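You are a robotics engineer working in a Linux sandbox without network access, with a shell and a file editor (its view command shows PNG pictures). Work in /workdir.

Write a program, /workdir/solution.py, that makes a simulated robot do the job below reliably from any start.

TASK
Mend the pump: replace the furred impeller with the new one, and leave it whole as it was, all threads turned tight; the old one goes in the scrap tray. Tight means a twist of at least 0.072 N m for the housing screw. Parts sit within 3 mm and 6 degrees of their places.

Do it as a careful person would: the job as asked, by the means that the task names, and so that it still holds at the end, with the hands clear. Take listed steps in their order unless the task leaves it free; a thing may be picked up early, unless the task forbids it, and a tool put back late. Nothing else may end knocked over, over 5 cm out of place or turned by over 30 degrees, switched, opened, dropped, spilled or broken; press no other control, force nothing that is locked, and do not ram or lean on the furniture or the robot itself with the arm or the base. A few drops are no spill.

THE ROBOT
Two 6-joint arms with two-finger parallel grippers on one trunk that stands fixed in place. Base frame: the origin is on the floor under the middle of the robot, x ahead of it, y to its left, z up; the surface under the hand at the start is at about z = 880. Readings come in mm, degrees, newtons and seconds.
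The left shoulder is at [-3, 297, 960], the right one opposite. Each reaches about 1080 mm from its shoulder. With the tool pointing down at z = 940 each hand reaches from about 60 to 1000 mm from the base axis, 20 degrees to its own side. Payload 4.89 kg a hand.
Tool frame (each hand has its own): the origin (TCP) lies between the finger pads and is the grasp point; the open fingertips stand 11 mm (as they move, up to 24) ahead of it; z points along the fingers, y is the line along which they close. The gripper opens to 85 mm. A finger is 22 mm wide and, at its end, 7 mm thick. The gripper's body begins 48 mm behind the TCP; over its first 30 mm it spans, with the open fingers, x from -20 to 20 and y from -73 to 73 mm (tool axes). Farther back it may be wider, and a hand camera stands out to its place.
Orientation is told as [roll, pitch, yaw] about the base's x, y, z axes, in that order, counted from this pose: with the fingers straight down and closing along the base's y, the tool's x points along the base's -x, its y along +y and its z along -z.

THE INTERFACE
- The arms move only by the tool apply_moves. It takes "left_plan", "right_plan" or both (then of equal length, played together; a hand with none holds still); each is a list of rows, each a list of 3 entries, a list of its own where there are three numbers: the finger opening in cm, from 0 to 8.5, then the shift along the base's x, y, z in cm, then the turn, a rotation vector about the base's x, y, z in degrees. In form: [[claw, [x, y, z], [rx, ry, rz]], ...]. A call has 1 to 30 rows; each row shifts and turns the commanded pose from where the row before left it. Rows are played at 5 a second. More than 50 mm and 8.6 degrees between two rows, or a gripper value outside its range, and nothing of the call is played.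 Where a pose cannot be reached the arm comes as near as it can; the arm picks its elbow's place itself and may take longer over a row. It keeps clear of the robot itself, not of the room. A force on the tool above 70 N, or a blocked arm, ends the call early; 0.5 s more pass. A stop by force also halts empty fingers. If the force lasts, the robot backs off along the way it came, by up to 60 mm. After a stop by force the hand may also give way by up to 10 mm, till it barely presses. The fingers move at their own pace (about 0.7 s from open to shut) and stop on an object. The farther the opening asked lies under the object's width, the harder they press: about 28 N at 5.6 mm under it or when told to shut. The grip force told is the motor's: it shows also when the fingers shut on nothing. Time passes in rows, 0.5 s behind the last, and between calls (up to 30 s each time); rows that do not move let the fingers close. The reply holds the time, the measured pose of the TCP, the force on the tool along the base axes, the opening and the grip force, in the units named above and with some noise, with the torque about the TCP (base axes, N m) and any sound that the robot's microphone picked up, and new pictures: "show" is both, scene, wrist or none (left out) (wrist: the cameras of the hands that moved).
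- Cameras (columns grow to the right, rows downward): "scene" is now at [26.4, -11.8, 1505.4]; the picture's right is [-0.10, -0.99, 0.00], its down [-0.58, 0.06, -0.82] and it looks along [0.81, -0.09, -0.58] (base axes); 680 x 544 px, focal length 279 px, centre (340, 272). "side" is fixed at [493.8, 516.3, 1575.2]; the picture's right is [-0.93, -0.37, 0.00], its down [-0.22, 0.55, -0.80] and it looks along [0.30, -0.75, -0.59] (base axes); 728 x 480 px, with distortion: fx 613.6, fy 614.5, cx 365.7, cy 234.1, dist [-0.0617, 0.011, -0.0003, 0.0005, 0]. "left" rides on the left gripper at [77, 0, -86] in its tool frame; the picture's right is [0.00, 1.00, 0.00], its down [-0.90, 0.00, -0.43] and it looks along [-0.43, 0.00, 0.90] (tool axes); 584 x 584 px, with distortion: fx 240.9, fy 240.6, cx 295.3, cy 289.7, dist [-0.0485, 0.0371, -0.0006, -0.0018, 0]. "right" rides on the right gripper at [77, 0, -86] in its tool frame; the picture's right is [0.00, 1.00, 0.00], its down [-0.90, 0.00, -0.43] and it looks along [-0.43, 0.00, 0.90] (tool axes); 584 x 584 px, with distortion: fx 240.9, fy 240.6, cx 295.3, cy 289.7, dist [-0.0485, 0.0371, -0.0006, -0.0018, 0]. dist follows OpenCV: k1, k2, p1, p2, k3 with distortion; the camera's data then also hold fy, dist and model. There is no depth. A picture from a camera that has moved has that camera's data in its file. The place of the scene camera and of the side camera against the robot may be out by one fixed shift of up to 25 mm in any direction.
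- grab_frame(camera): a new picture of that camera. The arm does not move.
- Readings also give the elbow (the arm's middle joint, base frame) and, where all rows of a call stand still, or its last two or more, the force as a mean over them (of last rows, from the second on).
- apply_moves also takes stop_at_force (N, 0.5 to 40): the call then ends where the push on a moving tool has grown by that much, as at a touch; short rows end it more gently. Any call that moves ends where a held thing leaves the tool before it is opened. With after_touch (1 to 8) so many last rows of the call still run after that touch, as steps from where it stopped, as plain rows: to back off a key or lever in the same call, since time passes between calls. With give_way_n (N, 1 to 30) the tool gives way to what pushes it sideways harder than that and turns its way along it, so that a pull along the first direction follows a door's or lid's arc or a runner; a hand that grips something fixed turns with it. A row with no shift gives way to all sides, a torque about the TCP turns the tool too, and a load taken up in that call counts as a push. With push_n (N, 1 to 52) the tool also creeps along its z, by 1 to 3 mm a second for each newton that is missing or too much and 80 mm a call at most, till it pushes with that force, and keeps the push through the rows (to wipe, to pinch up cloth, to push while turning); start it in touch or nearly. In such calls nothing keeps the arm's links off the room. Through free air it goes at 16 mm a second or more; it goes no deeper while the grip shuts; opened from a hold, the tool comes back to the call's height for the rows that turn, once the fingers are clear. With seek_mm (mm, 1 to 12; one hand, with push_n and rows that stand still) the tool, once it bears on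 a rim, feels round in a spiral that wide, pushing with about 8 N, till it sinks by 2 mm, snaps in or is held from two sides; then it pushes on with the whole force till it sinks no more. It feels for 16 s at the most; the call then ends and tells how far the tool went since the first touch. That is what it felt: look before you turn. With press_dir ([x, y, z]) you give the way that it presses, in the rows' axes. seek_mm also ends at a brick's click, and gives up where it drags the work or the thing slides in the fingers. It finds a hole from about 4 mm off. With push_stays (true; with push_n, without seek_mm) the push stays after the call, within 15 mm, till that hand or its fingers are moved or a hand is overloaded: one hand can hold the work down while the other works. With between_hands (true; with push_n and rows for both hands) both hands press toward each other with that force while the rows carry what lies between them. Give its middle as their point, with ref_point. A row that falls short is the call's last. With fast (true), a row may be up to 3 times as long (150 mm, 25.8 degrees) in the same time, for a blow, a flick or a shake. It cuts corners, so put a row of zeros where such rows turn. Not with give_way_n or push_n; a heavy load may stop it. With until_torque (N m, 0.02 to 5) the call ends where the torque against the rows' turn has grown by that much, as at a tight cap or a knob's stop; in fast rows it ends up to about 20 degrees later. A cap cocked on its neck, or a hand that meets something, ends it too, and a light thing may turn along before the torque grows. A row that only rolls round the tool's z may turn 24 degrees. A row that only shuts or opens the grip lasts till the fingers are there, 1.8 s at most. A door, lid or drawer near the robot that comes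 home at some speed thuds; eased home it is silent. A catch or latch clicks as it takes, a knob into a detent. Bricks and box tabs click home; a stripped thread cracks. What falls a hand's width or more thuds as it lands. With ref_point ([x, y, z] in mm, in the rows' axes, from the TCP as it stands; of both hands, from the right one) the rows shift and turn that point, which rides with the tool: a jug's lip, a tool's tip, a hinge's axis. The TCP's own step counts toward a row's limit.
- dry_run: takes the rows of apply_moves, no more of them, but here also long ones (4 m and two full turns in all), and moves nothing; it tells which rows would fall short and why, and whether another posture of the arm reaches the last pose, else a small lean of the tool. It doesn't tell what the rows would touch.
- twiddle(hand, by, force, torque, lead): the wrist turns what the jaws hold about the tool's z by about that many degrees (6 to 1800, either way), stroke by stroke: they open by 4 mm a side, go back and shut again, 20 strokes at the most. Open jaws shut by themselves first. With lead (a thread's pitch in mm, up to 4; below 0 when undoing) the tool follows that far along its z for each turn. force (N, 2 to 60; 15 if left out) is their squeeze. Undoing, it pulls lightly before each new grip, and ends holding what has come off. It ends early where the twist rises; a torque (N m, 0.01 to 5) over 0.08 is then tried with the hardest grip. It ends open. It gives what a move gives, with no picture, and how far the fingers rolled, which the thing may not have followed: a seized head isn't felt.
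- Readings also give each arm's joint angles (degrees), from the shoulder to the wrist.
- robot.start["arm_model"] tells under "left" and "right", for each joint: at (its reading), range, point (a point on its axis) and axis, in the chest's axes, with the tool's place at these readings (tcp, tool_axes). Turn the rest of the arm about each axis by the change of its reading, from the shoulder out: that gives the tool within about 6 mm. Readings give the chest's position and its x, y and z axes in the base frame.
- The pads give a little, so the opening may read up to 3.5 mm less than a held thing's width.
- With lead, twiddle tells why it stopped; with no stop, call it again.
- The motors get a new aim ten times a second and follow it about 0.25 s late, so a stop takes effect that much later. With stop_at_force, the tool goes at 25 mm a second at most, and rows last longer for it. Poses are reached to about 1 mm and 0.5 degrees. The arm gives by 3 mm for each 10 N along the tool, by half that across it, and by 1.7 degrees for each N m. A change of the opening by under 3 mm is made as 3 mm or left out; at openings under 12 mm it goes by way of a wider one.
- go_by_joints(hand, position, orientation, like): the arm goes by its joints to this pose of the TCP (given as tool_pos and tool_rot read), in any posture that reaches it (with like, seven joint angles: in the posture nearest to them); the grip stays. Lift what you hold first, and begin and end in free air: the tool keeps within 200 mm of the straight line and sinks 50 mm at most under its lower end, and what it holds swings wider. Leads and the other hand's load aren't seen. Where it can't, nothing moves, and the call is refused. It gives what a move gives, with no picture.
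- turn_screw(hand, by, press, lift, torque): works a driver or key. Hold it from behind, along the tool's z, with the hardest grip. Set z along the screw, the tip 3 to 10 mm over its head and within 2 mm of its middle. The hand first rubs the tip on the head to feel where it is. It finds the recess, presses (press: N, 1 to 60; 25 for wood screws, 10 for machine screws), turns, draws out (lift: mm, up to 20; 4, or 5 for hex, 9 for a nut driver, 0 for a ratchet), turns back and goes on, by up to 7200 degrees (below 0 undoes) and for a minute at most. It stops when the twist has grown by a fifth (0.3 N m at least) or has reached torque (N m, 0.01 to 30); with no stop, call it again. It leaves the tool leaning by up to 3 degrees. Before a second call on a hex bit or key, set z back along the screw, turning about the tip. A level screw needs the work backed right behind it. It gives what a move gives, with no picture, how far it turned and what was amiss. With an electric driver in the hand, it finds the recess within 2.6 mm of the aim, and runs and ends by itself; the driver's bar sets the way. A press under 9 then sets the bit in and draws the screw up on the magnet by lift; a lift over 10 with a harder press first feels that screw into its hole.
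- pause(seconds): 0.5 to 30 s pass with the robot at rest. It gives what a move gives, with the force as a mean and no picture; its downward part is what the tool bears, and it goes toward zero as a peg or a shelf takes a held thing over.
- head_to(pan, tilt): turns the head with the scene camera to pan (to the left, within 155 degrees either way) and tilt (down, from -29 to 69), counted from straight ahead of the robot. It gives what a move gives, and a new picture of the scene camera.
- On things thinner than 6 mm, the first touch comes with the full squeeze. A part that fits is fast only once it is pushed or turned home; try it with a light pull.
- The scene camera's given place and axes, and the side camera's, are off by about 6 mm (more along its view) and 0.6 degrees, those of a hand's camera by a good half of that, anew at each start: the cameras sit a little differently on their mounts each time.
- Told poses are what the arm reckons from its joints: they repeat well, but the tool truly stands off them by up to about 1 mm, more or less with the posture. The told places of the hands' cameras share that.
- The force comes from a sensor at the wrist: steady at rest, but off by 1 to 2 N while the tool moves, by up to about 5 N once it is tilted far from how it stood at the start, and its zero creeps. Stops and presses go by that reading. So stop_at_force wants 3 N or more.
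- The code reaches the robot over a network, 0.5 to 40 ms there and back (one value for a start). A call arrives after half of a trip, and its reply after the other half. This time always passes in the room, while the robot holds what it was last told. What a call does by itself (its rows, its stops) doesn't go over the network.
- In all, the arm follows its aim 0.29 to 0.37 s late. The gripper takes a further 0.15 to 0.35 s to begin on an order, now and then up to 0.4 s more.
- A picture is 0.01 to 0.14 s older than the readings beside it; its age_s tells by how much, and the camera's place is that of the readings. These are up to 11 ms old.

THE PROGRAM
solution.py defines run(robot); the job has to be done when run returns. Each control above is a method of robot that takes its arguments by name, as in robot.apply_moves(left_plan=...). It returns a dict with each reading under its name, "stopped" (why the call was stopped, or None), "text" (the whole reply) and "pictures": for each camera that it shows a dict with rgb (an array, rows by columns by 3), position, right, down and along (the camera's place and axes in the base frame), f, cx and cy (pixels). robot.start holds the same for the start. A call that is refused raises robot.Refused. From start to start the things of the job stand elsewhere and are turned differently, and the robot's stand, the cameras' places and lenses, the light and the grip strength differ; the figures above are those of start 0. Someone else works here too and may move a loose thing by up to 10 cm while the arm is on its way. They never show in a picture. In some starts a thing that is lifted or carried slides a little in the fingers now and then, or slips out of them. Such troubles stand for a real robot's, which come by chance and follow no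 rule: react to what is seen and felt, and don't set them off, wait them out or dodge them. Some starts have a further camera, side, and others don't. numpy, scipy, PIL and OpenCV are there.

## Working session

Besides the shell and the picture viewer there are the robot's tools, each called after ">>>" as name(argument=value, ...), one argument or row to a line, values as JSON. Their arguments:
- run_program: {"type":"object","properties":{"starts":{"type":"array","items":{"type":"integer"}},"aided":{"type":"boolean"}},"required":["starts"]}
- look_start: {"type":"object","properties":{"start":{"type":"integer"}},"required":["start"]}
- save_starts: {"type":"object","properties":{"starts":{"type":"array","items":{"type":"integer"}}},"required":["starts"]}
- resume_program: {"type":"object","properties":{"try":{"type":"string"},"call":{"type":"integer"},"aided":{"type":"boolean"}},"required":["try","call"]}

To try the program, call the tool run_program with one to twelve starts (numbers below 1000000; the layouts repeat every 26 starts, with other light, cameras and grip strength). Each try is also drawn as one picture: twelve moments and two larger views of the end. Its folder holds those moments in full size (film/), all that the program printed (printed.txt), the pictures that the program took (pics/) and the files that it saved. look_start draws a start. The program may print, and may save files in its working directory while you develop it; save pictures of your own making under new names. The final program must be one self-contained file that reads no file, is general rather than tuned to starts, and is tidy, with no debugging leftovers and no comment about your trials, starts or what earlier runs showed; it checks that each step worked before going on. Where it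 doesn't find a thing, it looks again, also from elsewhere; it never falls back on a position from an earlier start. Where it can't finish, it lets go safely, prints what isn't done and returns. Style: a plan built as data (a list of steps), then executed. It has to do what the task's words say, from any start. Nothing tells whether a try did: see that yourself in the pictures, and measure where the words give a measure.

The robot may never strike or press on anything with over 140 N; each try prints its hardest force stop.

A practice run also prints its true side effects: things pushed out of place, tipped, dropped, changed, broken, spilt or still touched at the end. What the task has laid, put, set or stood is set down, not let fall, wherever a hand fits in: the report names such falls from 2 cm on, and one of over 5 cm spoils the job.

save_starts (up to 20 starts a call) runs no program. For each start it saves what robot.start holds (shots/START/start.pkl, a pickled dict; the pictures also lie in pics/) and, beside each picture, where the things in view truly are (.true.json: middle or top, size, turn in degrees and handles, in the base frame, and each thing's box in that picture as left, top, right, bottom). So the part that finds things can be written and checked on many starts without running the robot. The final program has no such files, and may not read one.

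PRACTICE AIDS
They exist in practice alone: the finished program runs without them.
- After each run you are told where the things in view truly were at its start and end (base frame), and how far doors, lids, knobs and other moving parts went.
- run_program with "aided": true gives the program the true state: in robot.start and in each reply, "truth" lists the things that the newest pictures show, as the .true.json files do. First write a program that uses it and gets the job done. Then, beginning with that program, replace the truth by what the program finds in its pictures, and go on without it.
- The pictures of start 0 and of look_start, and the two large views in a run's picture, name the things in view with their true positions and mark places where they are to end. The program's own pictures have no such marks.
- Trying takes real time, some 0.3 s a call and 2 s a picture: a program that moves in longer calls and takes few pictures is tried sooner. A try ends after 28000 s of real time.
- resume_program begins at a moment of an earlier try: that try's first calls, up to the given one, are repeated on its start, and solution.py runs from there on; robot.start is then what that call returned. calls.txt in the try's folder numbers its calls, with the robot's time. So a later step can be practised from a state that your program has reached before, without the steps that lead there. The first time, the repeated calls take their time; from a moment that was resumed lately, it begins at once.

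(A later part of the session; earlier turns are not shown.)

```bash
cd /workdir && cat src/70_job.py src/80_run.py dev/dbg.py dev/mk.sh dev/ed.py
```

```text
# ---------------------------------------------------------------------------
# The parts, and the job as a whole
# ---------------------------------------------------------------------------

ATTEMPTS = 5
OVER_PINS, ROUND_RING = 13.5, 3.5  # heights of the housing over its seat
SIDES = (1, -1)
LOOSE_HEAD = 14.0  # the top of a loose screw, over the motor's face
HEAD_WIDTH, ROUND_HEAD, HEAD_IN_HAND = 9.0, 20.0, vec(-5.5, 0, 20.0)
STRAY_SEARCH = ((0, 120), (-130, 60), (-130, -60), (0, -120), (70, 60), (-100, 220), (-100, -220))  # round the pump


class StillScrewed(Trouble):
    """The housing does not come off."""


class Job(Screwing):
    def can_work(self, tool, part, obstacles, margin):
        """Whether the hand fits in at that pose, and the arm reaches it and can lift the part free."""
        return fits_in(tool, part.width, part.claw, obstacles, margin) \
            and self.main.arm.reaches(tool, tool.shifted(Z * (part.depth + 8)), spare=margin / 4)

    def setting(self, part, held, goal, margins=MARGINS):
        """The goal, turned by the part's fold so that the hand can set it there as it holds it; or None."""
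        obstacles, bearing = self.obstacles(part), self.main.arm.bearing(goal.p)
        goals = [goal.nudged(vec(0, 0, 0, 0, 0, angle)) for angle in np.arange(0, 360, part.fold)]
        offsets = [abs(self.main.yaw_of(each @ held.inverse()) - bearing) for each in goals]
        for margin, (offset, each) in product(margins, sorted(zip(offsets, goals), key=lambda pair: pair[0])):
            if offset < 130 and self.can_work(each @ held.inverse(), part, obstacles, margin):
                return each
        return None

    def choose_grip(self, part, goal):
        """The part's pose in the tool's frame for a grip that works both where it stands and at the goal."""
        obstacles, bearing = self.obstacles(part), self.main.arm.bearing(part.pose.p)
        options = sorted(product(range(0, 31, 5), range(-120, 121, 20)), key=lambda both: both[0] + abs(both[1]) / 8)
        for margin, (lean, yaw) in product(MARGINS, options):
            axes = swing(Z, part.pose.R[:, 2]) @ leaning(bearing + yaw, lean)
            tool = backed(Pose(part.pose(Z * (part.tips + 11 * math.sin(math.radians(lean)))), axes), FINGERTIPS)
            held = tool.inverse() @ part.pose
            if self.can_work(tool, part, obstacles, margin) and self.setting(part, held, goal, [margin]):
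                log('grip for', part.name, lean, yaw, margin)  #D
                return held
        raise Trouble(f"the hand cannot get at the {part.name}")

    def take(self, part, goal):
        """Grip a part and lift it free."""
        hand = self.main
        if hand.load is part:
            return
        far = self.locate(part, hand)
        held = self.choose_grip(part, goal)
        over = hand.arm.drawn_in((part.pose @ held.inverse()).shifted(part.pose.R[:, 2] * 40))
        self.confirm(part, [far, hand.look(*self.way_over(hand, over), claw=part.claw)])
        tr(self.readings, part.name)  #D
        down = -part.pose.R[:, 2] * (part.height - part.tips + 6)
        hand.settle((part.pose @ held.inverse()).shifted(-down), pace=15)
        goal_height = hand.aim.p[2] + down[2]
        if hand.feel(down, 6) and hand.pose.p[2] > goal_height + 4:
            raise Trouble(f"the fingers met something on their way to the {part.name}")
        hand.grip(part.width)
        hand.take_up(part, part.pose)
        start = hand.aim
        if all(hand.feel(start.p + Z * (part.depth + 8) - hand.aim.p, force, 3.0) for force in (4.5, 6.0)):
            hand.move(start, pace=SLOW)
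            hand.release(part.claw)
            raise (StillScrewed if part is self.housing else Trouble)(f"the {part.name} does not come free")

    def is_raised(self, part):
        return part.pose.p[2] > self.board.p[2] + 10

    def hover(self, goal):
        """Carry the held part over its goal, and see how it now sits in the fingers; gives the picture."""
        hand, part = self.main, self.main.load
        goal = self.setting(part, hand.held, goal)
        if not goal:
            raise Trouble(f"the {part.name} cannot be set down as it is held")
        view = hand.look(*self.way_over(hand, (goal @ hand.held.inverse()).shifted(Z * (part.depth + 8))), pace=20)
        hand.follow_load(view)
        tr(self.readings, part.name); log('      reckoned', (hand.pose @ hand.held).p)  #D
        return view

    def put(self, goal, seat=False):
        """Lower the hovering part till it stands, and let go. On a seat it is felt in if need be."""
        hand, part = self.main, self.main.load
        goal = goal.nudged(vec(0, 0, 0, 0, 0, part.fold * round(((hand.pose @ hand.held).yaw - goal.yaw) / part.fold)))

        def left_to_go():
            return (hand.pose @ hand.held).p[2] - goal.p[2]

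        down = goal @ hand.held.inverse()
        hand.settle(down.shifted(Z * (part.depth + 5)), pace=SLOW)
        on_pins = seat and part is self.housing
        if on_pins:
            if hand.feel(Z * (down.p[2] + OVER_PINS - hand.aim.p[2]), 4, 2.5):
                raise Trouble("the housing does not go over the strainer")
            hand.ease_down(down, OVER_PINS, ROUND_RING, 0.4)
        met = hand.feel(-Z * (left_to_go() + 7), 4, 2.5)
        st(hand, 'put'); log('      left', (hand.pose @ hand.held).p - goal.p)  #D
        for _ in range(2):
            if seat and not on_pins and left_to_go() > 2.5:
                hand.play([STILL] * 2, push_n=9, seek_mm=4, press_dir=[0, 0, -1])
                hand.aim = hand.pose
                hand.move(Pose((hand.pose @ hand.held).p, goal.R) @ hand.held.inverse(), pace=SLOW)
                st(hand, 'seek'); extra(self.readings); log('      left', (hand.pose @ hand.held).p - goal.p)  #D
        if not met or seat and left_to_go() > 8:
            raise Trouble(f"the {part.name} does not go down to its place")
        part.pose = hand.pose @ hand.held if seat else goal
        hand.release(part.claw)
        hand.move(hand.aim.shifted(Z * (part.height - part.tips + 10)), pace=SLOW)

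    def set_aside(self, part):
        self.stow_driver()
        if self.main.load is part or self.is_raised(part):
            place = self.free_place(part)
            self.take(part, place)
            self.hover(place)
            self.put(place)
        self.locate(part, self.main)
        if self.is_raised(part):
            raise Trouble(f"the {part.name} does not stand on the table")

    def tray_floor(self):
        return self.tray.pose.shifted(Z * TRAY_FLOOR)

    def scrap_old(self):
        self.stow_driver()
        self.locate(self.tray, self.main)
        self.take(self.old, self.tray_floor())
        pose, share = self.tray.fit([self.hover(self.tray_floor())], self.tray.pose, LEVEL)
        if share < 0.7 * SEEN or norm(pose.p - self.tray.pose.p) > 8:
            raise Trouble("the scrap tray is no longer where it was seen")
        self.put(self.tray_floor())
        self.check_scrap()

    def check_scrap(self):
        view = self.locate(self.old, self.main)
        self.tray.pose, share = self.tray.fit([view], self.tray.pose, LEVEL)
        if share < 0.7 * SEEN:
            self.locate(self.tray, self.main)
        x, y, z = np.abs(self.tray.pose.inverse()(self.old.pose.p))
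        if x > TRAY_HALF[0] - 20 or y > TRAY_HALF[1] - 20 or z > 12:
            raise Trouble("the furred impeller does not lie in the scrap tray")

    def inspect(self, plate):
        """Pictures from over the pump's two screws. Where the motor's face shows, its pose is taken from them."""
        hand = self.main
        square = self.pump.yaw - hand.arm.bearing(self.pump.p)
        views = [self.look_at(hand, self.pump(Z * 20), 160, square - 75 * side) for side in SIDES]
        if plate:
            pump, share = fit_pose(views, plate, self.pump, vec(3, 3, 0, 0, 0, 2))
            log('plate', pump.p, pump.yaw, share); tr(self.readings, 'motor')  #D
            if share < 0.7 * SEEN:
                raise Trouble("the motor's face is not to be made out")
            self.pump = pump
        return views

    def mount(self, part):
        """Set a part on the motor and check that it sits."""
        self.stow_driver()
        if part is self.new and self.main.load is not part and norm(part.pose.p - self.pump.p) > 40:
            self.inspect(bare_plate_shape)
        self.take(part, self.pump)
        self.hover(self.pump)
        self.put(self.pump, seat=True)
        views = self.inspect(None if part is self.housing else plate_shape)
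        pose, share = part.fit(views, part.pose, vec(3, 3, 3, 3, 3, 3))
        off = self.pump.inverse() @ pose
        log('SEAT', part.name, off.p, off.yaw, off.tilt, share); tr(self.readings, part.name)  #D
        if share < 0.8 * SEEN or norm(off.p[:2]) > 2.5 or off.p[2] > 2.8 or off.tilt > 3 or abs(wrap(off.yaw, part.fold)) > 5:
            raise Trouble(f"the {part.name} does not sit right")
        part.pose = pose
        if part is self.housing:
            self.pump = upright((*pose.p[:2], self.pump.p[2]), pose.yaw)

    def has_room(self, hand, tool):
        """Whether the hand can come down to that pose, near the stray screw."""
        obstacles = self.obstacles(self.stray)
        return all(fits_in(backed(tool, rise), HEAD_WIDTH, ROUND_HEAD, obstacles, 2.0) for rise in (0, 30, 60)) \
            and abs(hand.yaw_of(tool) - hand.arm.bearing(tool.p)) < 172 and hand.arm.reaches(tool, backed(tool, 30))

    def strays(self, view, place, span):
        """Poses of what may be screws on the board or the table, the likeliest first."""
        found = []
        for floor in (0, -BOARD_THICK):
            for pose, share in self.stray.sightings(view, vec(*place[:2], self.board.p[2] + floor), span):
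                on_board = np.all(np.abs(self.board.inverse()(pose.p) - BOARD_MIDDLE)[:2] < BOARD_HALF)
                log('      speck', floor, pose.p, heading(pose.R[:, 2]), share)  #D
                if share > SEEN and on_board == (floor == 0):
                    found.append((pose, share))
        return [pose for pose, _ in sorted(found, key=lambda each: -each[1])]

    def close_in(self, hand, screw):
        """Look at what may be a screw from right over it; gives its pose, or None."""
        self.stray.pose = screw
        for height, yaw in product((35, 80, 160), sorted(range(-135, 136, 45), key=abs)):
            axes = leaning(hand.arm.bearing(screw.p) + yaw, 0)
            tool = Pose(screw(self.stray.tip / 2) + height * Z - axes @ (CAMERA.p * FLAT), axes)
            if self.has_room(hand, tool):
                view = hand.look(*self.way_over(hand, tool), claw=ROUND_HEAD)
                return next(iter(self.strays(view, screw.p, 30)), None)
        return None

    def find_screw(self, hand):
        """Search round the pump for a lying screw; gives the pose that grips its head with the pads' edges, or None."""
        for x, y in STRAY_SEARCH:
            place = self.board(vec(x, y * hand.side, 0))
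            guesses = self.strays(self.look_at(hand, place, 240, 0), place, 140)[:3]
            for screw in filter(None, (self.close_in(hand, guess) for guess in guesses)):
                self.stray.pose, axes = screw, leaning(heading(-screw.R[:, 2]), 0)
                tool = Pose(screw.p - axes @ HEAD_IN_HAND, axes)
                log('      room', self.has_room(hand, tool))  #D
                if self.has_room(hand, tool):
                    return tool
        return None

    def insert_screw(self, hand):
        """Stand the held screw in its hole, with the fingers reaching in from the side."""
        axes = leaning(self.pump.yaw + 90 * hand.side, -self.stray.pose.tilt)
        seat = Pose(self.pump(SCREWS[0] * hand.side) - axes @ hand.held(self.stray.tip), axes)
        view = hand.look(*self.way_over(hand, seat.shifted(self.pump.R @ vec(0, 15 * hand.side, 20))), pace=20)
        pump, share = fit_pose([view], housing_shape, self.pump, vec(2, 2, 2, 0, 0, 0))
        log('      pump', pump.p - self.pump.p, share); tr(self.readings, 'housing screw'); log('      mid', (hand.pose @ hand.held)(-6 * Z))  #D
        seat = seat.shifted((pump.p - self.pump.p) * FLAT * (share > SEEN))
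        hand.ease_down(seat, FLANGE_THICK + 4, FLANGE_THICK - 2.2, 0.8)
        hand.feel(-Z * (hand.pose.p[2] - seat.p[2] + 1.5), 3, 1.0)
        st(hand, 'inserted'); log('      left', hand.pose.p - seat.p)  #D
        hand.release(ROUND_HEAD)
        hand.move(backed(hand.aim, 30), pace=SLOW)

    def fetch_screw(self, side):
        """Put a screw that has jumped out back into the housing, by the hand on its side; tells whether there was one."""
        hand = self.left if side > 0 else self.right
        self.return_driver()
        self.park(self.other(hand))
        tool = self.find_screw(hand)
        if tool:
            hand.move(*self.way_over(hand, backed(tool, 30)))
            hand.settle(backed(tool, 10), pace=SLOW)
            hand.feel(tool.p - hand.aim.p, 4, 2.0)
            hand.grip(HEAD_WIDTH)
            hand.take_up(self.stray, self.stray.pose)
            try:
                hand.move(backed(hand.aim, 30), pace=SLOW)
                self.insert_screw(hand)
            finally:
                if hand.load:
                    hand.move(*self.way_over(hand, backed(tool, 1)), pace=15)
                    hand.release(ROUND_HEAD)
        self.park(hand)
        return bool(tool)

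    def stand_screws(self):
        """See that both screws stand in their holes. One that leans is righted by setting the housing on anew."""
        for _ in range(ATTEMPTS):
            self.stow_driver()
            holes = [self.pump @ Pose(SCREWS[0] * side) for side in SIDES]
            amiss = [(side, view, hole) for side, view, hole in zip(SIDES, self.inspect(None), holes)
                     if not shows_cross(view, hole.shifted(Z * LOOSE_HEAD))]
            empty = [side for side, view, hole in amiss if fit_pose([view], hole_shape, hole, LEVEL / 10, (2, 1.5))[1] > 0.8]
            log('SCREWS amiss', [a[0] for a in amiss], 'empty', empty); tr(self.readings, 'housing screw')  #D
            if not amiss:
                return
            if not (empty and self.fetch_screw(empty[0])):
                self.mount(self.housing)

    def clear_hands(self):
        self.park(self.left)
        self.park(self.right)

    def recover(self):
        """Bring both hands into free air, with what they safely hold."""
        self.grip_in_doubt = True
        for hand in (self.left, self.right):
            hand.aim = hand.pose
            if isinstance(hand.load, Part):
                rise = min(hand.load.depth + 8, self.clear_height(hand) - hand.aim.p[2])
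                hand.move(hand.arm.drawn_in(hand.aim.shifted(Z * max(rise, 0))), pace=5)
            elif not hand.load and hand.claw < OPEN:
                if hand.opening > 3:
                    hand.release(min(OPEN, max(hand.claw, hand.opening + 20)))
                hand.move(hand.arm.drawn_in(backed(hand.aim, 75)), pace=SLOW)
                hand.release(OPEN)

    def set_down(self):
        """Stand the held part on the table, to be gripped anew or to be left there."""
        if isinstance(self.main.load, Part):
            hand, part = self.main, self.main.load
            place = self.free_place(part)
            place = self.setting(part, hand.held, place) or place
            hand.move(*self.way_over(hand, (place @ hand.held.inverse()).shifted(Z * (part.depth + 8))), pace=20)
            self.put(place)

    def give_up(self):
        """Let go of everything safely."""
        attempt(self.robot, self.set_down)
        if self.holder and not self.other(self.holder).load:
            attempt(self.robot, self.return_driver)
        attempt(self.robot, self.clear_hands)

    def undoing(self):
        return [
            ("undo the first screw", lambda: self.undo(self.helper.side)),
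            ("undo the second screw", lambda: self.undo(self.main.side)),
        ]

    def plan(self):
        return [
            ("find the pump", self.find_board),
            ("calibrate the helper's camera", lambda: self.calibrate(self.helper)),
            ("calibrate the main hand's camera", lambda: self.calibrate(self.main)),
            ("note the places", self.note_places),
            *self.undoing(),
            ("take off the housing", lambda: self.set_aside(self.housing)),
            ("take off the strainer", lambda: self.set_aside(self.strainer)),
            ("put the furred impeller in the scrap tray", self.scrap_old),
            ("fit the new impeller", lambda: self.mount(self.new)),
            ("fit the strainer", lambda: self.mount(self.strainer)),
            ("fit the housing", lambda: self.mount(self.housing)),
            ("stand the screws in their holes", self.stand_screws),
            ("tighten the first screw", lambda: self.tighten(self.helper.side)),
            ("tighten the second screw", lambda: self.tighten(self.main.side)),
            ("put the screwdriver back", self.return_driver),
            ("clear the hands", self.clear_hands),
        ]


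def attempt(robot, action):
    """Run an action; gives what went wrong, or None."""
    try:
        action()
    except (Trouble, robot.Refused) as trouble:
        return trouble
    return None


def execute(robot, job, index=0):
    plan = job.plan()[index:]
    failures = Counter()
    while plan:
        name, action = plan[0]
        log('STEP', name, 't', job.readings['t']); dump(job, f'step{len(job.plan()) - len(plan)}')  #D
        trouble = attempt(robot, action)
        if not trouble:
            plan, job.headroom = plan[1:], HEADROOM
            continue
        print(f"Trying to {name}: {trouble}.")
        log('TROUBLE', trouble, 't', job.readings['t']); tr(robot.grab_frame(camera='scene'), '')  #D
        failures[name] += 1
        job.headroom += 60 * isinstance(trouble, Bumped)
        attempt(robot, job.recover)
        if failures[name] >= ATTEMPTS:
            job.give_up()
            print("Not done: " + "; ".join(name for name, _ in plan) + ".")
            return
        if failures[name] >= 2 or isinstance(trouble, Slid):
            attempt(robot, job.set_down)
        if isinstance(trouble, StillScrewed):
            plan = job.undoing() + plan
    print("Done: the pump has its new impeller and both screws are tight.")


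def run(robot):
    execute(robot, Job(robot))
import builtins, pickle
np.set_printoptions(suppress=True, linewidth=200)
_log = open('log.txt', 'w')
def log(*a):
    builtins.print(*[np.round(x, 2) if isinstance(x, (np.ndarray, float)) else x for x in a], file=_log, flush=True)
def st(h, tag=''):
    l = h.readings; n = h.name
    log(tag, 't', l['t'], n, l[n + '_tool_pos'], l[n + '_tool_rot'], 'F', l[n + '_wrist_force'], 'T', l[n + '_wrist_torque'], 'op', l[n + '_opening'], l[n + '_grip_force'], 'J', l[n + '_joint angles'][3], l[n + '_joint angles'][6], l.get('stopped') or '')
_n = [0]
def save(h, tag=None):
    _n[0] += 1
    d = dict(h.readings['pictures'][h.name]); d['reading'] = {k: v for k, v in h.readings.items() if k not in ('pictures', 'arm_model', 'text')}
    d['hand'] = h.name; d['mount'] = h.mount.copy()
    log('  pic', _n[0], h.name)
    pickle.dump(d, open(f'{tag or "v%03d" % _n[0]}.pkl', 'wb'))
def tr(o, *names):
    for t in o.get('truth') or []:
        if any(n in t['name'] for n in names): log('    T', t['name'], t.get('centre'), t.get('yaw'), t.get('tilt'), t.get('foot_top_z'))
def truth(o, name): return [x for x in o['truth'] if x['name'] == name]
def extra(o):
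    keys = ('left_', 'right_', 'chest', 'head', 't:')
    log('    X', ' | '.join(l for l in o['text'].split('\n') if not l.startswith(keys)))
def dump(job, tag='state'):
    things = {id(v): k for k, v in job.__dict__.items() if isinstance(v, Thing)}
    def enc(v):
        if isinstance(v, Hand): return ('attr', v.name)
        if isinstance(v, Thing): return ('attr', things[id(v)])
        if isinstance(v, Pose): return ('pose', v.p.tolist(), v.R.tolist())
        if isinstance(v, np.ndarray): return ('arr', v.tolist())
        if isinstance(v, dict): return ('dict', {k: enc(x) for k, x in v.items()})
        if isinstance(v, list): return ('list', [enc(x) for x in v])
        if isinstance(v, np.floating): return ('raw', float(v))
        return ('raw', v)
    d = {k: enc(v) for k, v in job.__dict__.items() if k not in ('robot', 'readings', 'left', 'right', 'overview') and not isinstance(v, Thing)}
    d['_things'] = {k: enc(getattr(job, k).pose) for k in things.values()}
    d['_hands'] = {h.name: {k: enc(v) for k, v in h.__dict__.items() if k not in ('robot', 'readings', 'arm', 'name')} for h in (job.left, job.right)}
    d['_start'] = {k: job.readings[k] for k in ('arm_model', 'chest position', 'chest axes')}
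    d['_t'] = job.readings['t']
    open(tag + '.txt', 'w').write(repr(d))
def restore(robot, d):
    class R: pass
    r = R(); r.start = dict(d['_start']); r.start.update({k: v for k, v in robot.pause(seconds=0.5).items() if k not in d['_start']})
    job = Job(r); job.robot = job.left.robot = job.right.robot = robot
    def dec(v):
        if v[0] == 'attr': return getattr(job, v[1])
        if v[0] == 'pose': return Pose(v[1], np.array(v[2]))
        if v[0] == 'arr': return np.array(v[1])
        if v[0] == 'dict': return {k: dec(x) for k, x in v[1].items()}
        if v[0] == 'list': return [dec(x) for x in v[1]]
        return v[1]
    for k, v in d.items():
        if k[0] != '_': setattr(job, k, dec(v))
    for k, v in d['_things'].items(): getattr(job, k).pose = dec(v)
    for n, attrs in d['_hands'].items():
        for k, v in attrs.items(): setattr(getattr(job, n), k, dec(v))
    return job
#!/bin/bash
# builds an experiment: library + debug helpers + stdin
cd /workdir; cat src/[1-8]*.py dev/dbg.py - > solution.py; python3 -c "import ast;ast.parse(open('solution.py').read())"; date
def sub(path, pairs):
    path='/workdir/src/'+path
    s=open(path).read()
    for a,b in pairs:
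        assert s.count(a)==1, (path, s.count(a), a)
        s=s.replace(a,b)
    open(path,'w').write(s)
def between(path, a, b, new):
    path='/workdir/src/'+path
    s=open(path).read(); i=s.index(a); j=s.index(b,i) if b else len(s)
    open(path,'w').write(s[:i]+new+s[j:])
```

```bash
cd /workdir && sed -n 52,90p src/60_screws.py; grep -n -B25 -A6 "TROUBLE" runs/046_start321/log.txt | cut -c1-220 | head -80
```

```text
            tool = driver_grip(driver, along, turn(axis * roll) @ best, 12.5)
            if tool.R[2, 2] < 0.15 and fits_in(tool, WIDTHS[along], ROUND_HANDLE, obstacles, margin) \
                    and hand.arm.reaches(tool, tool.shifted(Z * 20), backed(tool, 30)):
                return along, tool
        return None

    def pick_driver(self):
        hand = self.nearer_hand(self.driver.pose(self.driver.middle))
        self.park(self.other(hand))
        far = self.locate(self.driver, hand)
        if not self.grip_for_pick(hand):
            self.park(hand)
            hand = self.other(hand)
        if not self.grip_for_pick(hand):
            raise Trouble("no hand can get at the screwdriver")
        along, tool = self.grip_for_pick(hand)
        near = hand.look(*self.way_over(hand, hand.arm.drawn_in(backed(tool, 80))), claw=ROUND_HANDLE)
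        self.confirm(self.driver, [far, near])
        tr(self.readings, 'screwdriver')  #D
        self.driver_home = self.driver_home or self.driver.pose
        tool = driver_grip(self.driver.pose, along, tool.R, 12.5)
        hand.settle(backed(tool, 40))
        if hand.feel(tool.p - hand.aim.p, 8) and norm(hand.pose.p - tool.p) > 6:
            raise Trouble("the fingers met something on their way to the screwdriver")
        hand.grip(WIDTHS[along])
        hand.take_up(self.driver, self.driver.pose)
        self.along = along
        hand.move(hand.aim.shifted(Z * 20), pace=SLOW)
        rise = self.pump.p[2] + INLET_TOP + 40 - min(hand.aim(hand.held(end))[2] for end in (0 * TIP, TIP))
        hand.move(hand.arm.drawn_in(hand.aim.shifted(Z * rise)), pace=CARRY)

    def carry_driver(self, goal):
        """Take the held driver to a pose of the hand, over the pump if that is in the way."""
        hand = self.holder
        poses, over = (hand.aim, goal), []
        sides = [(pose.p - self.pump.p)[1] for pose in poses]
        if max(sides) > -55 and min(sides) < 55:
            for pose in poses:
                rise = self.pump.p[2] + INLET_TOP + 40 - min(pose(hand.held(end))[2] for end in (0 * TIP, TIP))
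99-      pump [-0.4   0.25  0.  ] -0.06 0.69 tip [  0.86   0.   155.2 ]
100-  stroke 187.6 [ 0.28 -0.49  9.56] [-0.7  0.   7.1] 0.0 28.9
101-  pic 19 right
102-      in hand screwdriver jump 0.31 [-0.05 -0.   -0.  ] [-0.31  0.    0.  ] -0.0 pad -0.97 0.69
103-      pump [ 0.05 -0.13  0.  ] -0.07 0.71 tip [  0.86   0.   155.2 ]
104-  stroke 197.3 [ 0.45 -0.55 10.34] [-0.3 -0.8  9.3] 0.01 28.9
105-  pic 20 right
106-      in hand screwdriver jump 0.33 [ 0.11 -0.   -0.  ] [-0.33  0.    0.  ] 0.0 pad -0.93 0.66
107-      pump [0.18 0.01 0.  ] -0.1 0.69 tip [  0.86   0.   155.2 ]
108-  stroke 207.0 [ 0.41 -0.52 10.82] [-0.9 -0.9  5.9] 0.0 28.9
109-  pic 21 right
110-      in hand screwdriver jump 0.34 [-0.15 -0.   -0.  ] [-0.34  0.    0.  ] 0.0 pad -1.01 0.61
111-      pump [ 0.07 -0.15  0.  ] -0.07 0.7 tip [  0.86   0.   155.2 ]
112-  stroke 215.4 [ 0.52 -0.28 11.3 ] [-0.6 -0.2  5.2] 0.0 28.9
113-  pic 22 right
114-      in hand screwdriver jump 1.68 [-1.68 -0.    0.  ] [-0.2   0.   -0.01] 0.0 pad -1.37 0.66
115-      pump [-0.32  0.27  0.  ] -0.05 0.71 tip [ -0.82   0.   155.2 ]
116-  stroke 227.7 [ 0.35  0.13 11.38] [ 0.  -1.3  5.4] 0.03 28.9
117-    T housing screw [795.0, 28.0, 962.0] 172.0 0 [954.0, 970.0]
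118-STEP undo the second screw t 232.4
119-  pic 23 right
120-      in hand screwdriver jump 10.54 [10.54 -0.   -0.14] [ 0.34 -0.    0.16] 0.0 pad 2.01 0.6
121-      pump [ 0.07 -0.04  0.  ] -0.16 0.83 tip [  9.72  -0.   155.06]
122-    T housing screw [795.0, 28.0, 962.0] 172.0 0 [954.0, 970.0]
123-    T housing screw [795.0, -68.0, 957.0] -90.0 0 [949.0, 965.0]
124:TROUBLE row 5 steps farther than a row can; nothing moved t 251.1
125-    T new impeller [775.0, -150.0, 903.0] -90.0 0 [890.0, 917.0]
126-    T strainer [795.0, -20.0, 981.0] -90.0 0 [956.0, 1006.0]
127-    T pump housing [786.0, -20.0, 998.0] -90.0 0 [956.0, 1040.0]
128-    T housing screw [795.0, 28.0, 962.0] 172.0 0 [954.0, 970.0]
129-    T housing screw [795.0, -68.0, 957.0] -90.0 0 [949.0, 965.0]
130-    T drainpump scrap None -180.0 None None
```

```bash
cd /workdir && cat dev/e_stray.py dev/e_land.py dev/t74.py dev/t75.py dev/brief.py
```

```text
import traceback
def pull_out(job, side, spot, head):
    hand = job.left if side > 0 else job.right
    job.return_driver(); job.park(job.other(hand))
    axes = leaning(job.pump.yaw + 90 * side, -78)
    outward = job.pump.R[:, 1] * side
    tool = Pose(job.pump(SCREWS[0] * side + Z * 12) - axes @ HEAD_IN_HAND, axes)
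    hand.move(*job.way_over(hand, tool.shifted(25 * outward + 5 * Z)), claw=ROUND_HEAD)
    hand.settle(tool, pace=4)
    w = hand.shut(); log('PULL', w)
    hand.move(hand.aim.shifted(Z * 20), pace=3)
    hand.move(hand.aim.shifted(outward * 15), pace=5)
    p = job.board(vec(*spot, 0 if spot[0] > -75 else -10))
    job.stray.pose = Pose(p + Z * 5, job.stray.lying)
    ok = [h for h in range(0, 360, 15) if job.has_room(hand, Pose(p + Z * 25.5, leaning(h + 180, 0)))]
    log('HEADINGS', ok); head = min(ok, key=lambda h: abs(wrap(h - head))); log('LAID', p, head)
    axes = leaning(head + 180, 0)
    hand.move(*job.way_over(hand, Pose(p + Z * 25.5, axes)), pace=20)
    hand.release(ROUND_HEAD)
    hand.move(backed(hand.aim, 40), pace=SLOW)
    tr(job.robot.grab_frame(camera='scene'), 'housing screw')
    job.park(hand)
def cycle(job, side, spot, head):
    log('CYCLE', side, spot, head, 't', job.readings['t'])
    try:
        pull_out(job, side, spot, head)
        job.stand_screws()
        return True
    except Exception as e:
        log('EXC', traceback.format_exc()); attempt(job.robot, job.recover)
def S(job):
    def get(o): return sorted([(t['centre'], t['yaw'], t.get('tilt')) for t in o.get('truth') or [] if t['name'] == 'housing screw'], key=lambda q: -q[0][1])
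    o = job.readings; s = get(o)
    if len(s) < 2:
        o = job.robot.grab_frame(camera='scene'); s2 = get(o)
        if len(s2) > len(s): s = s2
    h = [(t['centre'], t['yaw'], t.get('tilt'), t['foot_top_z']) for t in o.get('truth') or [] if t['name'] == 'pump housing']
    return s, h
def run(robot):
    job = Job(robot)
    full = job.plan
    job.plan = lambda: full()[:6]
    execute(robot, job)
    job.stow_driver()
    hand, part = job.main, job.housing
    far = job.locate(part, hand)
    held = job.choose_grip(part, job.pump)
    over = hand.arm.drawn_in((part.pose @ held.inverse()).shifted(part.pose.R[:, 2] * 40))
    job.confirm(part, [far, hand.look(*job.way_over(hand, over), claw=part.claw)])
    home = part.pose
    seat = home @ held.inverse()
    hand.settle(seat.shifted(Z * 25), pace=15); hand.settle(seat, pace=4)
    hand.grip(part.width); hand.take_up(part, part.pose)
    rng = np.random.default_rng(int(abs(robot.start['left_tool_pos'][0] * 10 + robot.start['right_tool_pos'][1] * 100)))
    log('HOME', home.p, home.yaw)
    rec = []
    global save
    keep = save
    for cycle in range(70):
        save = keep if cycle < 6 else (lambda h: None)
        view = hand.look((home @ hand.held.inverse()).shifted(Z * 13.5), pace=3)
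        seen, share = hand.sight_load(view, (0, 0, 0))
        if share > 0.4: hand.held = seen
        up = S(job)
        recipe = rng.choice(list('abd'))
        scale = rng.choice([0, 0.7])
        off = vec(*(rng.normal(size=2) * scale), 0, 0, 0, rng.normal() * scale)
        seat = home.nudged(off) @ hand.held.inverse()
        hand.settle(seat.shifted(Z * 13.5), pace=SLOW)
        f0 = hand.force; trace = []
        def note():
            q = home.inverse() @ hand.pose @ hand.held
            trace.append((*np.round(q.p, 2).tolist(), round(q.yaw, 2), round(q.tilt, 2), *np.round(hand.force - f0, 1).tolist()))
        note()
        if recipe == 'a': hand.move(seat.shifted(Z * 1.5), pace=2.5, show='wrist')
        if recipe == 'b': hand.play([(-12 * Z, np.zeros(3)), STILL], show='wrist')
        if recipe == 'd':
            hand.move(seat.shifted(Z * 8), pace=2.5); note()
            for k in range(3):
                hand.play([(-0.4 * Z, np.zeros(3))] * 4); note()
            hand.move(seat.shifted(Z * 1.5), pace=2.5, show='wrist')
        note()
        dn = S(job)
        bad = [q for q in dn[0] if q[0][2] != 962 or q[2] > 5]
        if bad: keep(hand)
        rec.append(dict(recipe=str(recipe), scale=float(scale), off=off.tolist(), up=up, dn=dn, trace=trace, share=float(share), home=home.p.tolist(), pic=_n[0]))
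        pickle.dump(rec, open('rec.pkl', 'wb'))
        log(cycle, recipe, off[[0, 1, 5]], 'up', up[0], 'dn', dn[0], trace[-1], 'BAD' if bad else '')
        if not any(abs(q[0][0] - home.p[0]) < 4 and q[0][2] > 960 for q in dn[0] + up[0]): break
import re,sys,glob,ast,numpy as np
def arr(s): return np.array([float(v) for v in s.split()])
for d in sorted(glob.glob('/workdir/runs/%s_start*'%sys.argv[1])):
    L=open(d+'/log.txt').read().split('\n'); print('==',d[-3:]); cur=None; yaw=None; inscrew=False
    for i,l in enumerate(L):
        g=re.match(r'      in hand housing jump (\S+) \[.*?\] \[(.*?)\] (\S+)',l)
        if g: yaw=(g[3],g[2]); inscrew=False
        if l.startswith('      mid'): inscrew=True
        g=re.match(r'      ease (\d+) \[(.*?)\] \[(.*?)\] \[(.*?)\]',l)
        if g and not inscrew:
            if cur is None: cur=[]
            row=(int(g[1]),arr(g[2]),arr(g[3]),arr(g[4]))
            if cur and cur[-1][0]==row[0]: cur[-1]=row
            else: cur.append(row)
        elif cur is not None:
            seat=next((m for m in L[i:i+12] if m.startswith('SEAT')),'FAIL')
            print('  inhand',yaw,'probes',len(cur),seat[13:60])
            if len(cur)>2 or len(sys.argv)>2:
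                for k,p,f,t in cur: print('       ',k,p,f,t)
            cur=None
import numpy as np, itertools
rng=np.random.default_rng(0)
P=np.array([[36,44.],[36,-44.]])
def probe(e,c=0.5):
    e=e+rng.normal(size=3)*[.27,.27,.1]
    m=e[:2]+np.radians(e[2])*np.stack([-P[:,1],P[:,0]],1)
    d=np.linalg.norm(m,axis=1)-c
    if d.max()<0.1: return None
    h=np.sqrt(np.clip(4-(2-np.clip(d,0,2))**2,0,4)); w=np.clip(h-h.max()+.35,0,None)*(d>0); w=w/w.sum()*2.8
    a=np.arcsin(np.clip((2-d)/2,0,.97)); lat=np.tan(np.clip(a-.5,0,.9))
    f=-m/np.linalg.norm(m,axis=1,keepdims=True)*(lat*w)[:,None]+np.outer(w/2.8,[-.4,0]+rng.normal(size=2)*.35)
    return np.r_[f.sum(0),(P[:,0]*f[:,1]-P[:,1]*f[:,0]).sum()/1000+rng.normal()*.012]
def trial(gf,gt,dith,ydith,sig):
    e=rng.normal(size=3)*sig
    for k in range(16):
        a=np.radians(137.5*k); r=dith(k)
        w=probe(e+[r*np.cos(a),r*np.sin(a),ydith(k)])
        if w is None: return k+1
        e=e+np.r_[gf*w[:2],np.clip(gt*w[2],-.6,.6)]
    return 99
D={'sp.4':lambda k:.4*k**.5,'sp.25':lambda k:.25*k**.5,'cyc':lambda k:.5*(k%4)**.5,'lin.1':lambda k:.1*k}
Yd={'0':lambda k:0,'y':lambda k:.7*(0,0,1,0,-1)[k%5]}
for sig in ([.35,.35,.45],[.6,.6,.8]):
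  print(sig)
  for (gf,gt),d,y in itertools.product(((0,0),(0,6),(.15,4),(.2,6),(.3,6),(.3,10)),D,Yd):
    r=np.array([trial(gf,gt,D[d],Yd[y],np.array(sig)) for _ in range(700)])
    print(gf,gt,d,y,'first %.2f mean %.1f >8 %.3f fail %.3f'%((r==1).mean(),np.minimum(r,16).mean(),(r>8).mean(),(r==99).mean()))
import sys,re
# usage: brief.py RUN [t0 t1]
run=sys.argv[1]; t0,t1=(map(float,sys.argv[2:4]) if len(sys.argv)>2 else (0,1e9))
t=0; row=''; pic=''
def nums(s): return [[float(x) for x in a.split()] for a in re.findall(r'\[([^]]*)\]',s)]
for l in open(f'/workdir/runs/{run}/log.txt'):
    l=re.sub(r'\s+',' ',l.strip()).replace('[ ','[').replace(' ]',']')
    m=re.search(r'(?:^stroke| t|STOP \w+) (\d+\.\d+)',l)
    if m: t=float(m.group(1))
    if l.startswith('pic'): pic=l.split()[1]; continue
    if not t0<=t<=t1: continue
    if l.startswith('stroke'):
        a,f=nums(l); row=f'{t:.0f} ({a[0]:.1f} {a[1]:.1f}) h{a[2]:.1f} F{f[2]:.0f} q{l.split()[-2]}'
    elif l.startswith('in hand screwdriver'):
        w=l.split(); row+=f' |p{pic} j{float(w[4]):.1f} pad{float(w[-2]):.1f} s{w[-1]}'
    elif l.startswith('pump'): a=nums(l)[-1]; print('  ',row,f'tip {a[0]:.1f} {a[1]:.1f}'); row=''
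    elif l.startswith(('held','SEAT','in hand','plate','taken','reckoned','T housing screw')): print(row,f'p{pic}',l[:110]); row=''
    elif l.startswith('twist'): print(row,'twist',l.split()[1],end=';'); row=''
    elif l.startswith('straightened'): print('straightened',t,nums(l)[2])
    elif l.startswith(('TROUBLE','contact','STEP','heights','roll','left','grip for')): print(row,l[:130]); row=''
    elif l.startswith('STOP') and ('force on the tool' not in l or 'N' in l[-1]) and 'torque' not in l: print(l[:130])
    elif l.startswith('grip t'): print('grip',*l.split()[2:4],l[l.index('op '):][:12])
```

```bash
cd /workdir && python3 dev/t74.py 046 | cut -c1-130 | head -170
```

```text
== 312
  inhand ('0.21', '-0.13 -0.   -0.06') probes 2 [-0.24  0.26 -0.36] 0.5 0.24 0.86
== 313
  inhand ('-0.25', '0.3  0.   0.23') probes 1 [ 0.14 -0.5  -0.31] -0.57 0.24 0.84
  inhand ('0.04', '0.11 0.   0.15') probes 3 [-0.09 -0.04 -0.26] -0.3 0.17 0.84
        0 [ 0.12 -0.55 10.8 ] [-0.7  0.4  3.3] [ 0.05 -0.04  0.06]
        1 [-0.08  0.25  6.9 ] [3.3 0.8 3.1] [-0.04 -0.09  0.25]
        2 [ 0.02 -0.35  3.4 ] [0.3 0.  0.5] [0.   0.07 0.02]
  inhand ('0.08', '-0.03 -0.    0.36') probes 1 [-0.18  0.23 -0.31] 0.09 0.18 0.85
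  inhand ('-0.28', '-0.12  0.    0.49') probes 2 [ 0.3  -0.15 -0.25] 0.02 0.18 0.83
  inhand ('-0.0', '0.03 0.   0.53') probes 1 [-0.18  0.09 -0.09] -0.12 0.14 0.85
== 315
  inhand ('-0.5', '-0.2   0.   -0.05') probes 12 
        0 [ 0.27  0.16 10.6 ] [-1.  -0.3  3. ] [0.03 0.01 0.04]
        1 [ 0.07 -0.04 10.8 ] [-1.3 -0.3  2.8] [ 0.03 -0.1   0.06]
        2 [ 0.57 -0.24 11.  ] [-0.9 -0.6  2.4] [0.18 0.01 0.05]
        3 [-0.03  0.36 10.9 ] [-0.7  0.1  3.2] [-0.02 -0.09  0.09]
        4 [-0.43  0.16 10.8 ] [ 0.6 -0.2  2. ] [ 0.   -0.06  0.08]
        5 [ 0.67 -1.14 11.6 ] [-0.5  0.5  3.5] [ 0.   -0.07  0.02]
        6 [-0.13  0.56 11.  ] [-1.4  0.1  3.3] [ 0.03 -0.08  0.06]
        7 [-0.83 -1.14 11.8 ] [-0.9 -0.7  2.8] [ 0.11 -0.12  0.01]
        8 [ 0.57  0.06 11.8 ] [-1.2 -0.9  3. ] [ 0.14 -0.15  0.  ]
        9 [-0.83  0.86 10.5 ] [1.  0.8 2.2] [-0.07 -0.16  0.1 ]
        10 [ 0.37 -1.44 11.8 ] [-0.4  0.1  2.7] [ 0.03 -0.08 -0.02]
        11 [ 0.37  0.26 11.8 ] [-0.7 -0.7  3.5] [ 0.09 -0.09  0.  ]
  inhand ('-0.05', ' 0.79  0.   -0.88') probes 12 
        0 [ 0.27  0.26 11.  ] [0.2 0.2 2.9] [-0.02  0.03  0.01]
        1 [-0.53 -0.24 10.7 ] [-0.3  0.3  2.5] [-0.04 -0.03  0.02]
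        2 [ 0.77 -0.34 10.8 ] [-0.5  0.4  2.8] [-0.06 -0.07  0.02]
        3 [-0.03  0.56 10.3 ] [-0.4  0.9  3.1] [-0.13 -0.05 -0.01]
        4 [-0.93 -0.74 11.2 ] [-0.4  0.8  3.3] [-0.1  -0.05 -0.02]
        5 [ 0.17 -0.94 10.8 ] [-0.4  0.9  3.6] [-0.12 -0.04  0.  ]
        6 [ 0.37  1.06 10.7 ] [-0.6  1.1  3.4] [-0.13 -0.08 -0.01]
        7 [-1.03 -0.24 10.9 ] [-0.2  0.3  2.9] [-0.03 -0.01  0.  ]
        8 [ 0.87  0.66 10.6 ] [-0.9  0.9  3.5] [-0.11 -0.11  0.  ]
        9 [-0.73  0.76 11.1 ] [-0.2  0.4  1.9] [-0.09 -0.04 -0.01]
        10 [ 0.07 -1.24 10.5 ] [ 0.  -0.1  3.1] [0.03 0.02 0.  ]
        11 [ 0.47  1.56 10.4 ] [-0.9  0.6  3.9] [-0.1  -0.12  0.  ]
== 316
  inhand ('0.62', ' 0.02 -0.    0.22') probes 2 [-0.19  0.15 -0.07] 0.97 0.09 0.69
  inhand ('0.15', '0.23 0.   0.49') probes 1 [-0.22 -0.23  0.01] -0.39 0.13 0.69
  inhand ('0.1', '0.3  0.   0.35') probes 1 [-0.08 -0.12  0.48] 0.28 0.18 0.81
  inhand ('0.37', '0.05 0.   0.38') probes 1 [-0.01 -0.18  0.2 ] 0.01 0.08 0.71
  inhand ('0.51', ' 0.09  0.   -0.61') probes 12 
        0 [ 0.35  0.03 10.8 ] [-1.3 -0.2  2.3] [-0.05 -0.02 -0.04]
        1 [-0.35  0.53 11.1 ] [-0.4 -1.1  1.9] [ 0.   -0.08 -0.06]
        2 [ 0.75 -0.37 11.4 ] [-0.6  0.5  3. ] [-0.08 -0.06  0.  ]
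        3 [ 0.65  1.03 11.4 ] [-0.2  0.3  2.8] [-0.07 -0.05 -0.01]
        4 [-0.15  0.33 11.4 ] [-0.5  1.   3.1] [-0.16 -0.06  0.  ]
        5 [ 1.05 -0.77 11.4 ] [-0.8  0.   1.8] [-0.01 -0.13  0.01]
        6 [-0.05  1.13 11.4 ] [-0.2  0.   2.3] [0.03 0.   0.  ]
        7 [-0.15 -0.57 11.4 ] [0.2 0.  2.8] [-0.03  0.    0.  ]
        8 [ 1.35  0.83 11.1 ] [-0.2 -0.2  2.2] [ 0.03 -0.02  0.01]
        9 [-1.15  0.63 10.8 ] [-0.3  0.6  3. ] [-0.12 -0.07 -0.05]
        10 [ 0.55 -0.27 11.3 ] [-0.7  0.6  2.8] [-0.11 -0.08 -0.02]
        11 [-0.15  1.33 11.1 ] [-1.1  0.1  3.2] [ 0.03 -0.13  0.  ]
  inhand ('1.74', '-0.87  0.   -0.6 ') probes 1 [ 0.26 -0.26  0.28] -0.01 0.07 0.72
== 317
  inhand ('-0.31', '0.05 0.   0.  ') probes 1 [-0.29  0.15 -0.35] 0.21 0.26 0.85
  inhand ('0.01', '-0.1   0.    0.35') probes 1 [ 0.4  -0.4  -0.25] -0.14 0.21 0.89
  inhand ('-0.29', '-0.16  0.    0.06') probes 1 [ 0.24 -0.15  0.05] -0.34 0.17 0.83
  inhand ('-0.24', '-0.32 -0.    0.33') probes 1 [0.18 0.42 0.05] -0.3 0.09 0.84
  inhand ('-0.24', '0.64 0.   0.1 ') probes 2 [ 0.35 -0.36 -0.02] 0.39 0.2 0.84
== 318
  inhand ('-0.2', '-0.54  0.    0.4 ') probes 3 [ 0.09 -0.1  -0.46] 0.54 0.16 0.81
        0 [-0.54  0.45 11.  ] [-0.4 -1.3  2. ] [ 0.   -0.11 -0.04]
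        1 [-0.24  0.35 10.6 ] [-0.1 -1.1  2.7] [-0.02 -0.02 -0.02]
        2 [-0.24 -0.25  3.5 ] [-0.2 -0.5  0.2] [ 0.04  0.01 -0.01]
  inhand ('-0.26', '-0.64  0.    0.25') probes 2 [-0.4   0.1  -0.12] 0.49 0.04 0.87
  inhand ('-0.5', ' 0.31  0.   -0.03') probes 1 [ 0.21  0.02 -0.51] -0.0 0.13 0.86
== 319
  inhand ('-0.2', '-0.11  0.    0.08') probes 1 [ 0.41 -0.18 -0.14] -0.05 0.09 0.9
  inhand ('0.1', ' 0.07 -0.   -0.24') probes 12 
        0 [0.45 0.18 3.6 ] [-0.2  2.6  1.9] [ 0.2  -0.03  0.08]
        1 [-0.15  0.78 12.5 ] [-0.4  0.5  2.1] [-0.05 -0.04  0.  ]
        2 [ 0.55 -0.02  6.3 ] [0.2 3.6 3. ] [-0.09  0.07  0.1 ]
        3 [0.65 1.08 5.3 ] [0.4 3.2 2.4] [-0.21  0.15  0.06]
        4 [-1.15 -0.32 12.3 ] [-0.5  0.4  3.9] [-0.01 -0.09  0.01]
        5 [ 0.75 -0.42 12.2 ] [-0.7 -0.8  3. ] [ 0.1 -0.1  0. ]
        6 [-0.45  1.18 10.  ] [0.6 0.7 2. ] [-0.08 -0.17  0.04]
        7 [-0.45 -1.32 11.7 ] [-0.9  0.2  3.2] [ 0.   -0.13  0.  ]
        8 [ 0.75  0.08 10.9 ] [-1.4  0.1  2.9] [0.04 0.01 0.05]
        9 [-1.25  1.28  3.9 ] [1.4 1.5 2.8] [-0.17 -0.19  0.11]
        10 [ 1.25 -1.32 12.1 ] [ 0.  -0.7  3.8] [0.12 0.   0.  ]
        11 [ 0.05  1.78 11.5 ] [-1.3  0.7  1.8] [-0.03 -0.01  0.05]
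== 320
  inhand ('0.15', '0.26 0.   1.09') probes 1 [-0.01  0.35 -0.11] 0.05 0.15 0.9
  inhand ('-0.11', ' 0.08  0.   -0.56') probes 1 [ 0.   -0.27  0.06] 0.75 0.08 0.89
  inhand ('0.27', ' 0.63 -0.   -0.47') probes 1 [-0.01 -0.11  0.02] 0.05 0.12 0.9
  inhand ('0.12', ' 0.17  0.   -0.65') probes 1 [ 0.13 -0.06  0.03] -0.3 0.1 0.88
  inhand ('0.19', '-0.1  0.  -0.4') probes 12 
        0 [-0.15 -0.09 10.7 ] [-0.7 -0.6  2.4] [-0.08 -0.07 -0.04]
        1 [-0.75  0.71 11.2 ] [-0.4 -0.7  2.2] [-0.07 -0.11 -0.02]
        2 [-0.05 -0.19 11.  ] [-0.8  0.2  2.1] [-0.08  0.05 -0.04]
        3 [ 0.05  0.11 11.1 ] [-0.5  0.   2.3] [-0.15 -0.01 -0.04]
        4 [-4.50e-01  1.00e-02  1.08e+01] [ 0.  -1.8  2.1] [-0.08 -0.11 -0.07]
        5 [ 0.55  0.41 11.3 ] [-1.1  0.   3.1] [-0.1  -0.1  -0.04]
        6 [-5.00e-02  1.00e-02  1.11e+01] [-0.1 -1.5  3.2] [ 0.06 -0.05 -0.02]
        7 [ 0.05 -1.09 11.  ] [0.  0.5 3.7] [-0.05  0.01 -0.08]
        8 [ 0.95  0.11 11.8 ] [-0.5  0.5  3.2] [-0.1  -0.09 -0.01]
        9 [-0.95 -0.29 10.7 ] [ 0.1 -0.4  1.8] [-0.14 -0.04 -0.05]
        10 [ 1.25 -1.39 11.5 ] [0.1 0.4 3.2] [-0.07  0.02  0.  ]
        11 [ 0.45  1.31 11.9 ] [-0.5 -0.4  2.6] [-0.03 -0.04 -0.03]
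== 321
  inhand ('0.06', '0.04 0.   0.12') probes 1 [ 0.2  -0.46 -0.24] 0.07 0.09 0.87
  inhand ('0.37', ' 0.5  -0.    0.23') probes 1 [-0.31 -0.43 -0.4 ] 0.67 0.13 0.88
  inhand ('0.16', '0.33 0.   0.41') probes 12 
        0 [-0.63 -0.39 10.6 ] [-0.5 -0.2  2.8] [-0.13 -0.1  -0.04]
        1 [ 0.47  0.41 11.1 ] [ 0.  -0.1  1.7] [-0.01  0.01 -0.01]
        2 [ 0.27 -0.89 11.1 ] [-1.   0.1  2. ] [-0.07  0.03 -0.04]
        3 [ 0.07  0.71 11.1 ] [-1.  -0.4  3.1] [-0.04 -0.06 -0.05]
        4 [-1.03 -0.79 11.8 ] [-0.8 -0.5  3.1] [ 0.07 -0.08  0.  ]
        5 [ 0.27 -0.19 11.  ] [-0.9  0.3  3.1] [-0.02 -0.16 -0.08]
        6 [ 0.57  0.21 11.1 ] [-0.7 -0.5  2.6] [-0.06 -0.07 -0.04]
        7 [-0.43 -0.99 11.  ] [-0.3  0.4  3.1] [-0.05 -0.03 -0.07]
        8 [ 1.17  0.31 11.6 ] [-0.1  0.9  2.8] [-0.12 -0.02  0.  ]
        9 [-1.33  0.21 11.8 ] [-0.7 -0.3  2.9] [ 0.04 -0.09  0.02]
        10 [ 0.97 -1.59 12.1 ] [-0.4  0.9  3.3] [-0.12 -0.07  0.01]
        11 [ 0.47  0.91 11.7 ] [-0.4 -1.4  2.4] [ 0.02 -0.1  -0.04]
== 323
  inhand ('-0.54', '-0.3   0.    0.58') probes 1 [-0.53  0.51  0.15] 0.0 0.21 0.87
  inhand ('-0.58', '-0.37  0.    0.31') probes 1 [-0.04 -0.35  0.26] 0.49 0.26 0.85
  inhand ('-0.64', '-0.63  0.    0.54') probes 1 [-0.05 -0.34  0.2 ] 0.56 0.25 0.79
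== 324
  inhand ('0.14', '-0.5   0.    0.31') probes 1 [ 0.19  0.07 -0.36] 0.41 0.06 0.85
  inhand ('0.08', '-0.05  0.    0.06') probes 1 [-0.08 -0.52 -0.42] 0.02 0.07 0.89
== 325
  inhand ('-0.5', '0.13 0.   0.52') probes 2 [0.07 0.93 0.37] -0.01 0.15 0.73
  inhand ('-0.37', '-0.27  0.   -0.12') probes 1 [ 0.33 -0.09  0.01] 0.47 0.19 0.85
  inhand ('-0.64', '0.07 0.   0.61') probes 1 [0.08 0.01 0.1 ] 0.42 0.21 0.77
  inhand ('-0.09', '0.89 0.   0.54') probes 1 [0.25 0.27 0.37] -0.42 0.15 0.85
  inhand ('-0.07', '0.46 0.   0.22') probes 1 [-0.28 -0.35  0.4 ] -0.15 0.1 0.86
  inhand ('-0.61', '0.06 0.   0.51') probes 5 [-0.82 -0.14  0.12] -0.31 0.24 0.78
        0 [-0.26 -0.28 10.7 ] [-0.7  0.6  2.2] [ 0.03 -0.07  0.04]
        1 [-0.76 -0.08 11.  ] [-0.5  1.3  2.7] [ 0.   -0.15  0.06]
        2 [-0.26 -0.98 11.6 ] [0.  1.1 2. ] [ 0.03 -0.04  0.05]
        3 [-0.26  0.62 10.4 ] [-1.  -0.8  2.9] [0.03 0.   0.03]
        4 [-0.56 -0.48  3.5 ] [0.2 0.4 0.3] [-0.04  0.03 -0.02]
  inhand ('0.15', '-0.18  0.    0.23') probes 2 [0.16 0.15 0.25] 0.3 0.18 0.85
```

```bash
cd /workdir && grep -n "TROUBLE\|STEP\|T housing screw\|contact" runs/040_start209/log.txt | sed -n 18,80p | cut -c1-150; grep -n "TROUBLE\|STEP" runs/040_start211/log.txt | cut -c1-150; cat runs/040_start209/printed.txt | head -30; ls runs/040_start209/ | grep step
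```

```text
369:TROUBLE the screwdriver's tip has not met the screw t 813.3
370:STEP tighten the second screw t 819.0
389:TROUBLE the screwdriver's tip has not met the screw t 892.1
390:STEP tighten the second screw t 897.4
410:TROUBLE the screwdriver's tip has not met the screw t 970.3
411:STEP tighten the second screw t 975.6
430:TROUBLE the screwdriver's tip has not met the screw t 1053.1
431:STEP tighten the second screw t 1058.7
450:TROUBLE the screwdriver's tip has not met the screw t 1130.8
1:STEP find the pump t 0.0
3:STEP calibrate the helper's camera t 3.1
8:STEP calibrate the main hand's camera t 17.4
13:STEP note the places t 30.5
56:STEP undo the first screw t 30.5
110:STEP undo the second screw t 196.3
152:STEP take off the housing t 287.6
179:STEP take off the strainer t 368.1
197:STEP put the furred impeller in the scrap tray t 404.7
217:STEP fit the new impeller t 439.3
239:STEP fit the strainer t 481.7
246:TROUBLE the strainer is no longer where it was seen t 487.8
247:STEP fit the strainer t 493.6
273:STEP fit the housing t 535.4
282:TROUBLE the housing has slipped out of the left hand t 557.2
283:STEP fit the housing t 561.5
406:TROUBLE the housing is not to be found t 691.5
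407:STEP fit the housing t 691.5
544:TROUBLE the housing is not to be found t 864.1
545:STEP fit the housing t 864.1
668:TROUBLE the housing is not to be found t 994.7
669:STEP fit the housing t 994.7
773:TROUBLE the housing is not to be found t 1127.2
[ WARN:0@904.252] global loadsave.cpp:1063 imwrite_ Unsupported depth image for selected encoder is fallbacked to CV_8U.
Trying to tighten the second screw: the screwdriver's tip has not met the screw.
Trying to tighten the second screw: the screwdriver's tip has not met the screw.
Trying to tighten the second screw: the screwdriver's tip has not met the screw.
Trying to tighten the second screw: the screwdriver's tip has not met the screw.
Trying to tighten the second screw: the screwdriver's tip has not met the screw.
Not done: tighten the second screw; put the screwdriver back; clear the hands.
step0.txt
step1.txt
step10.txt
step11.txt
step12.txt
step13.txt
step2.txt
step3.txt
step4.txt
step5.txt
step6.txt
step7.txt
step8.txt
step9.txt
```

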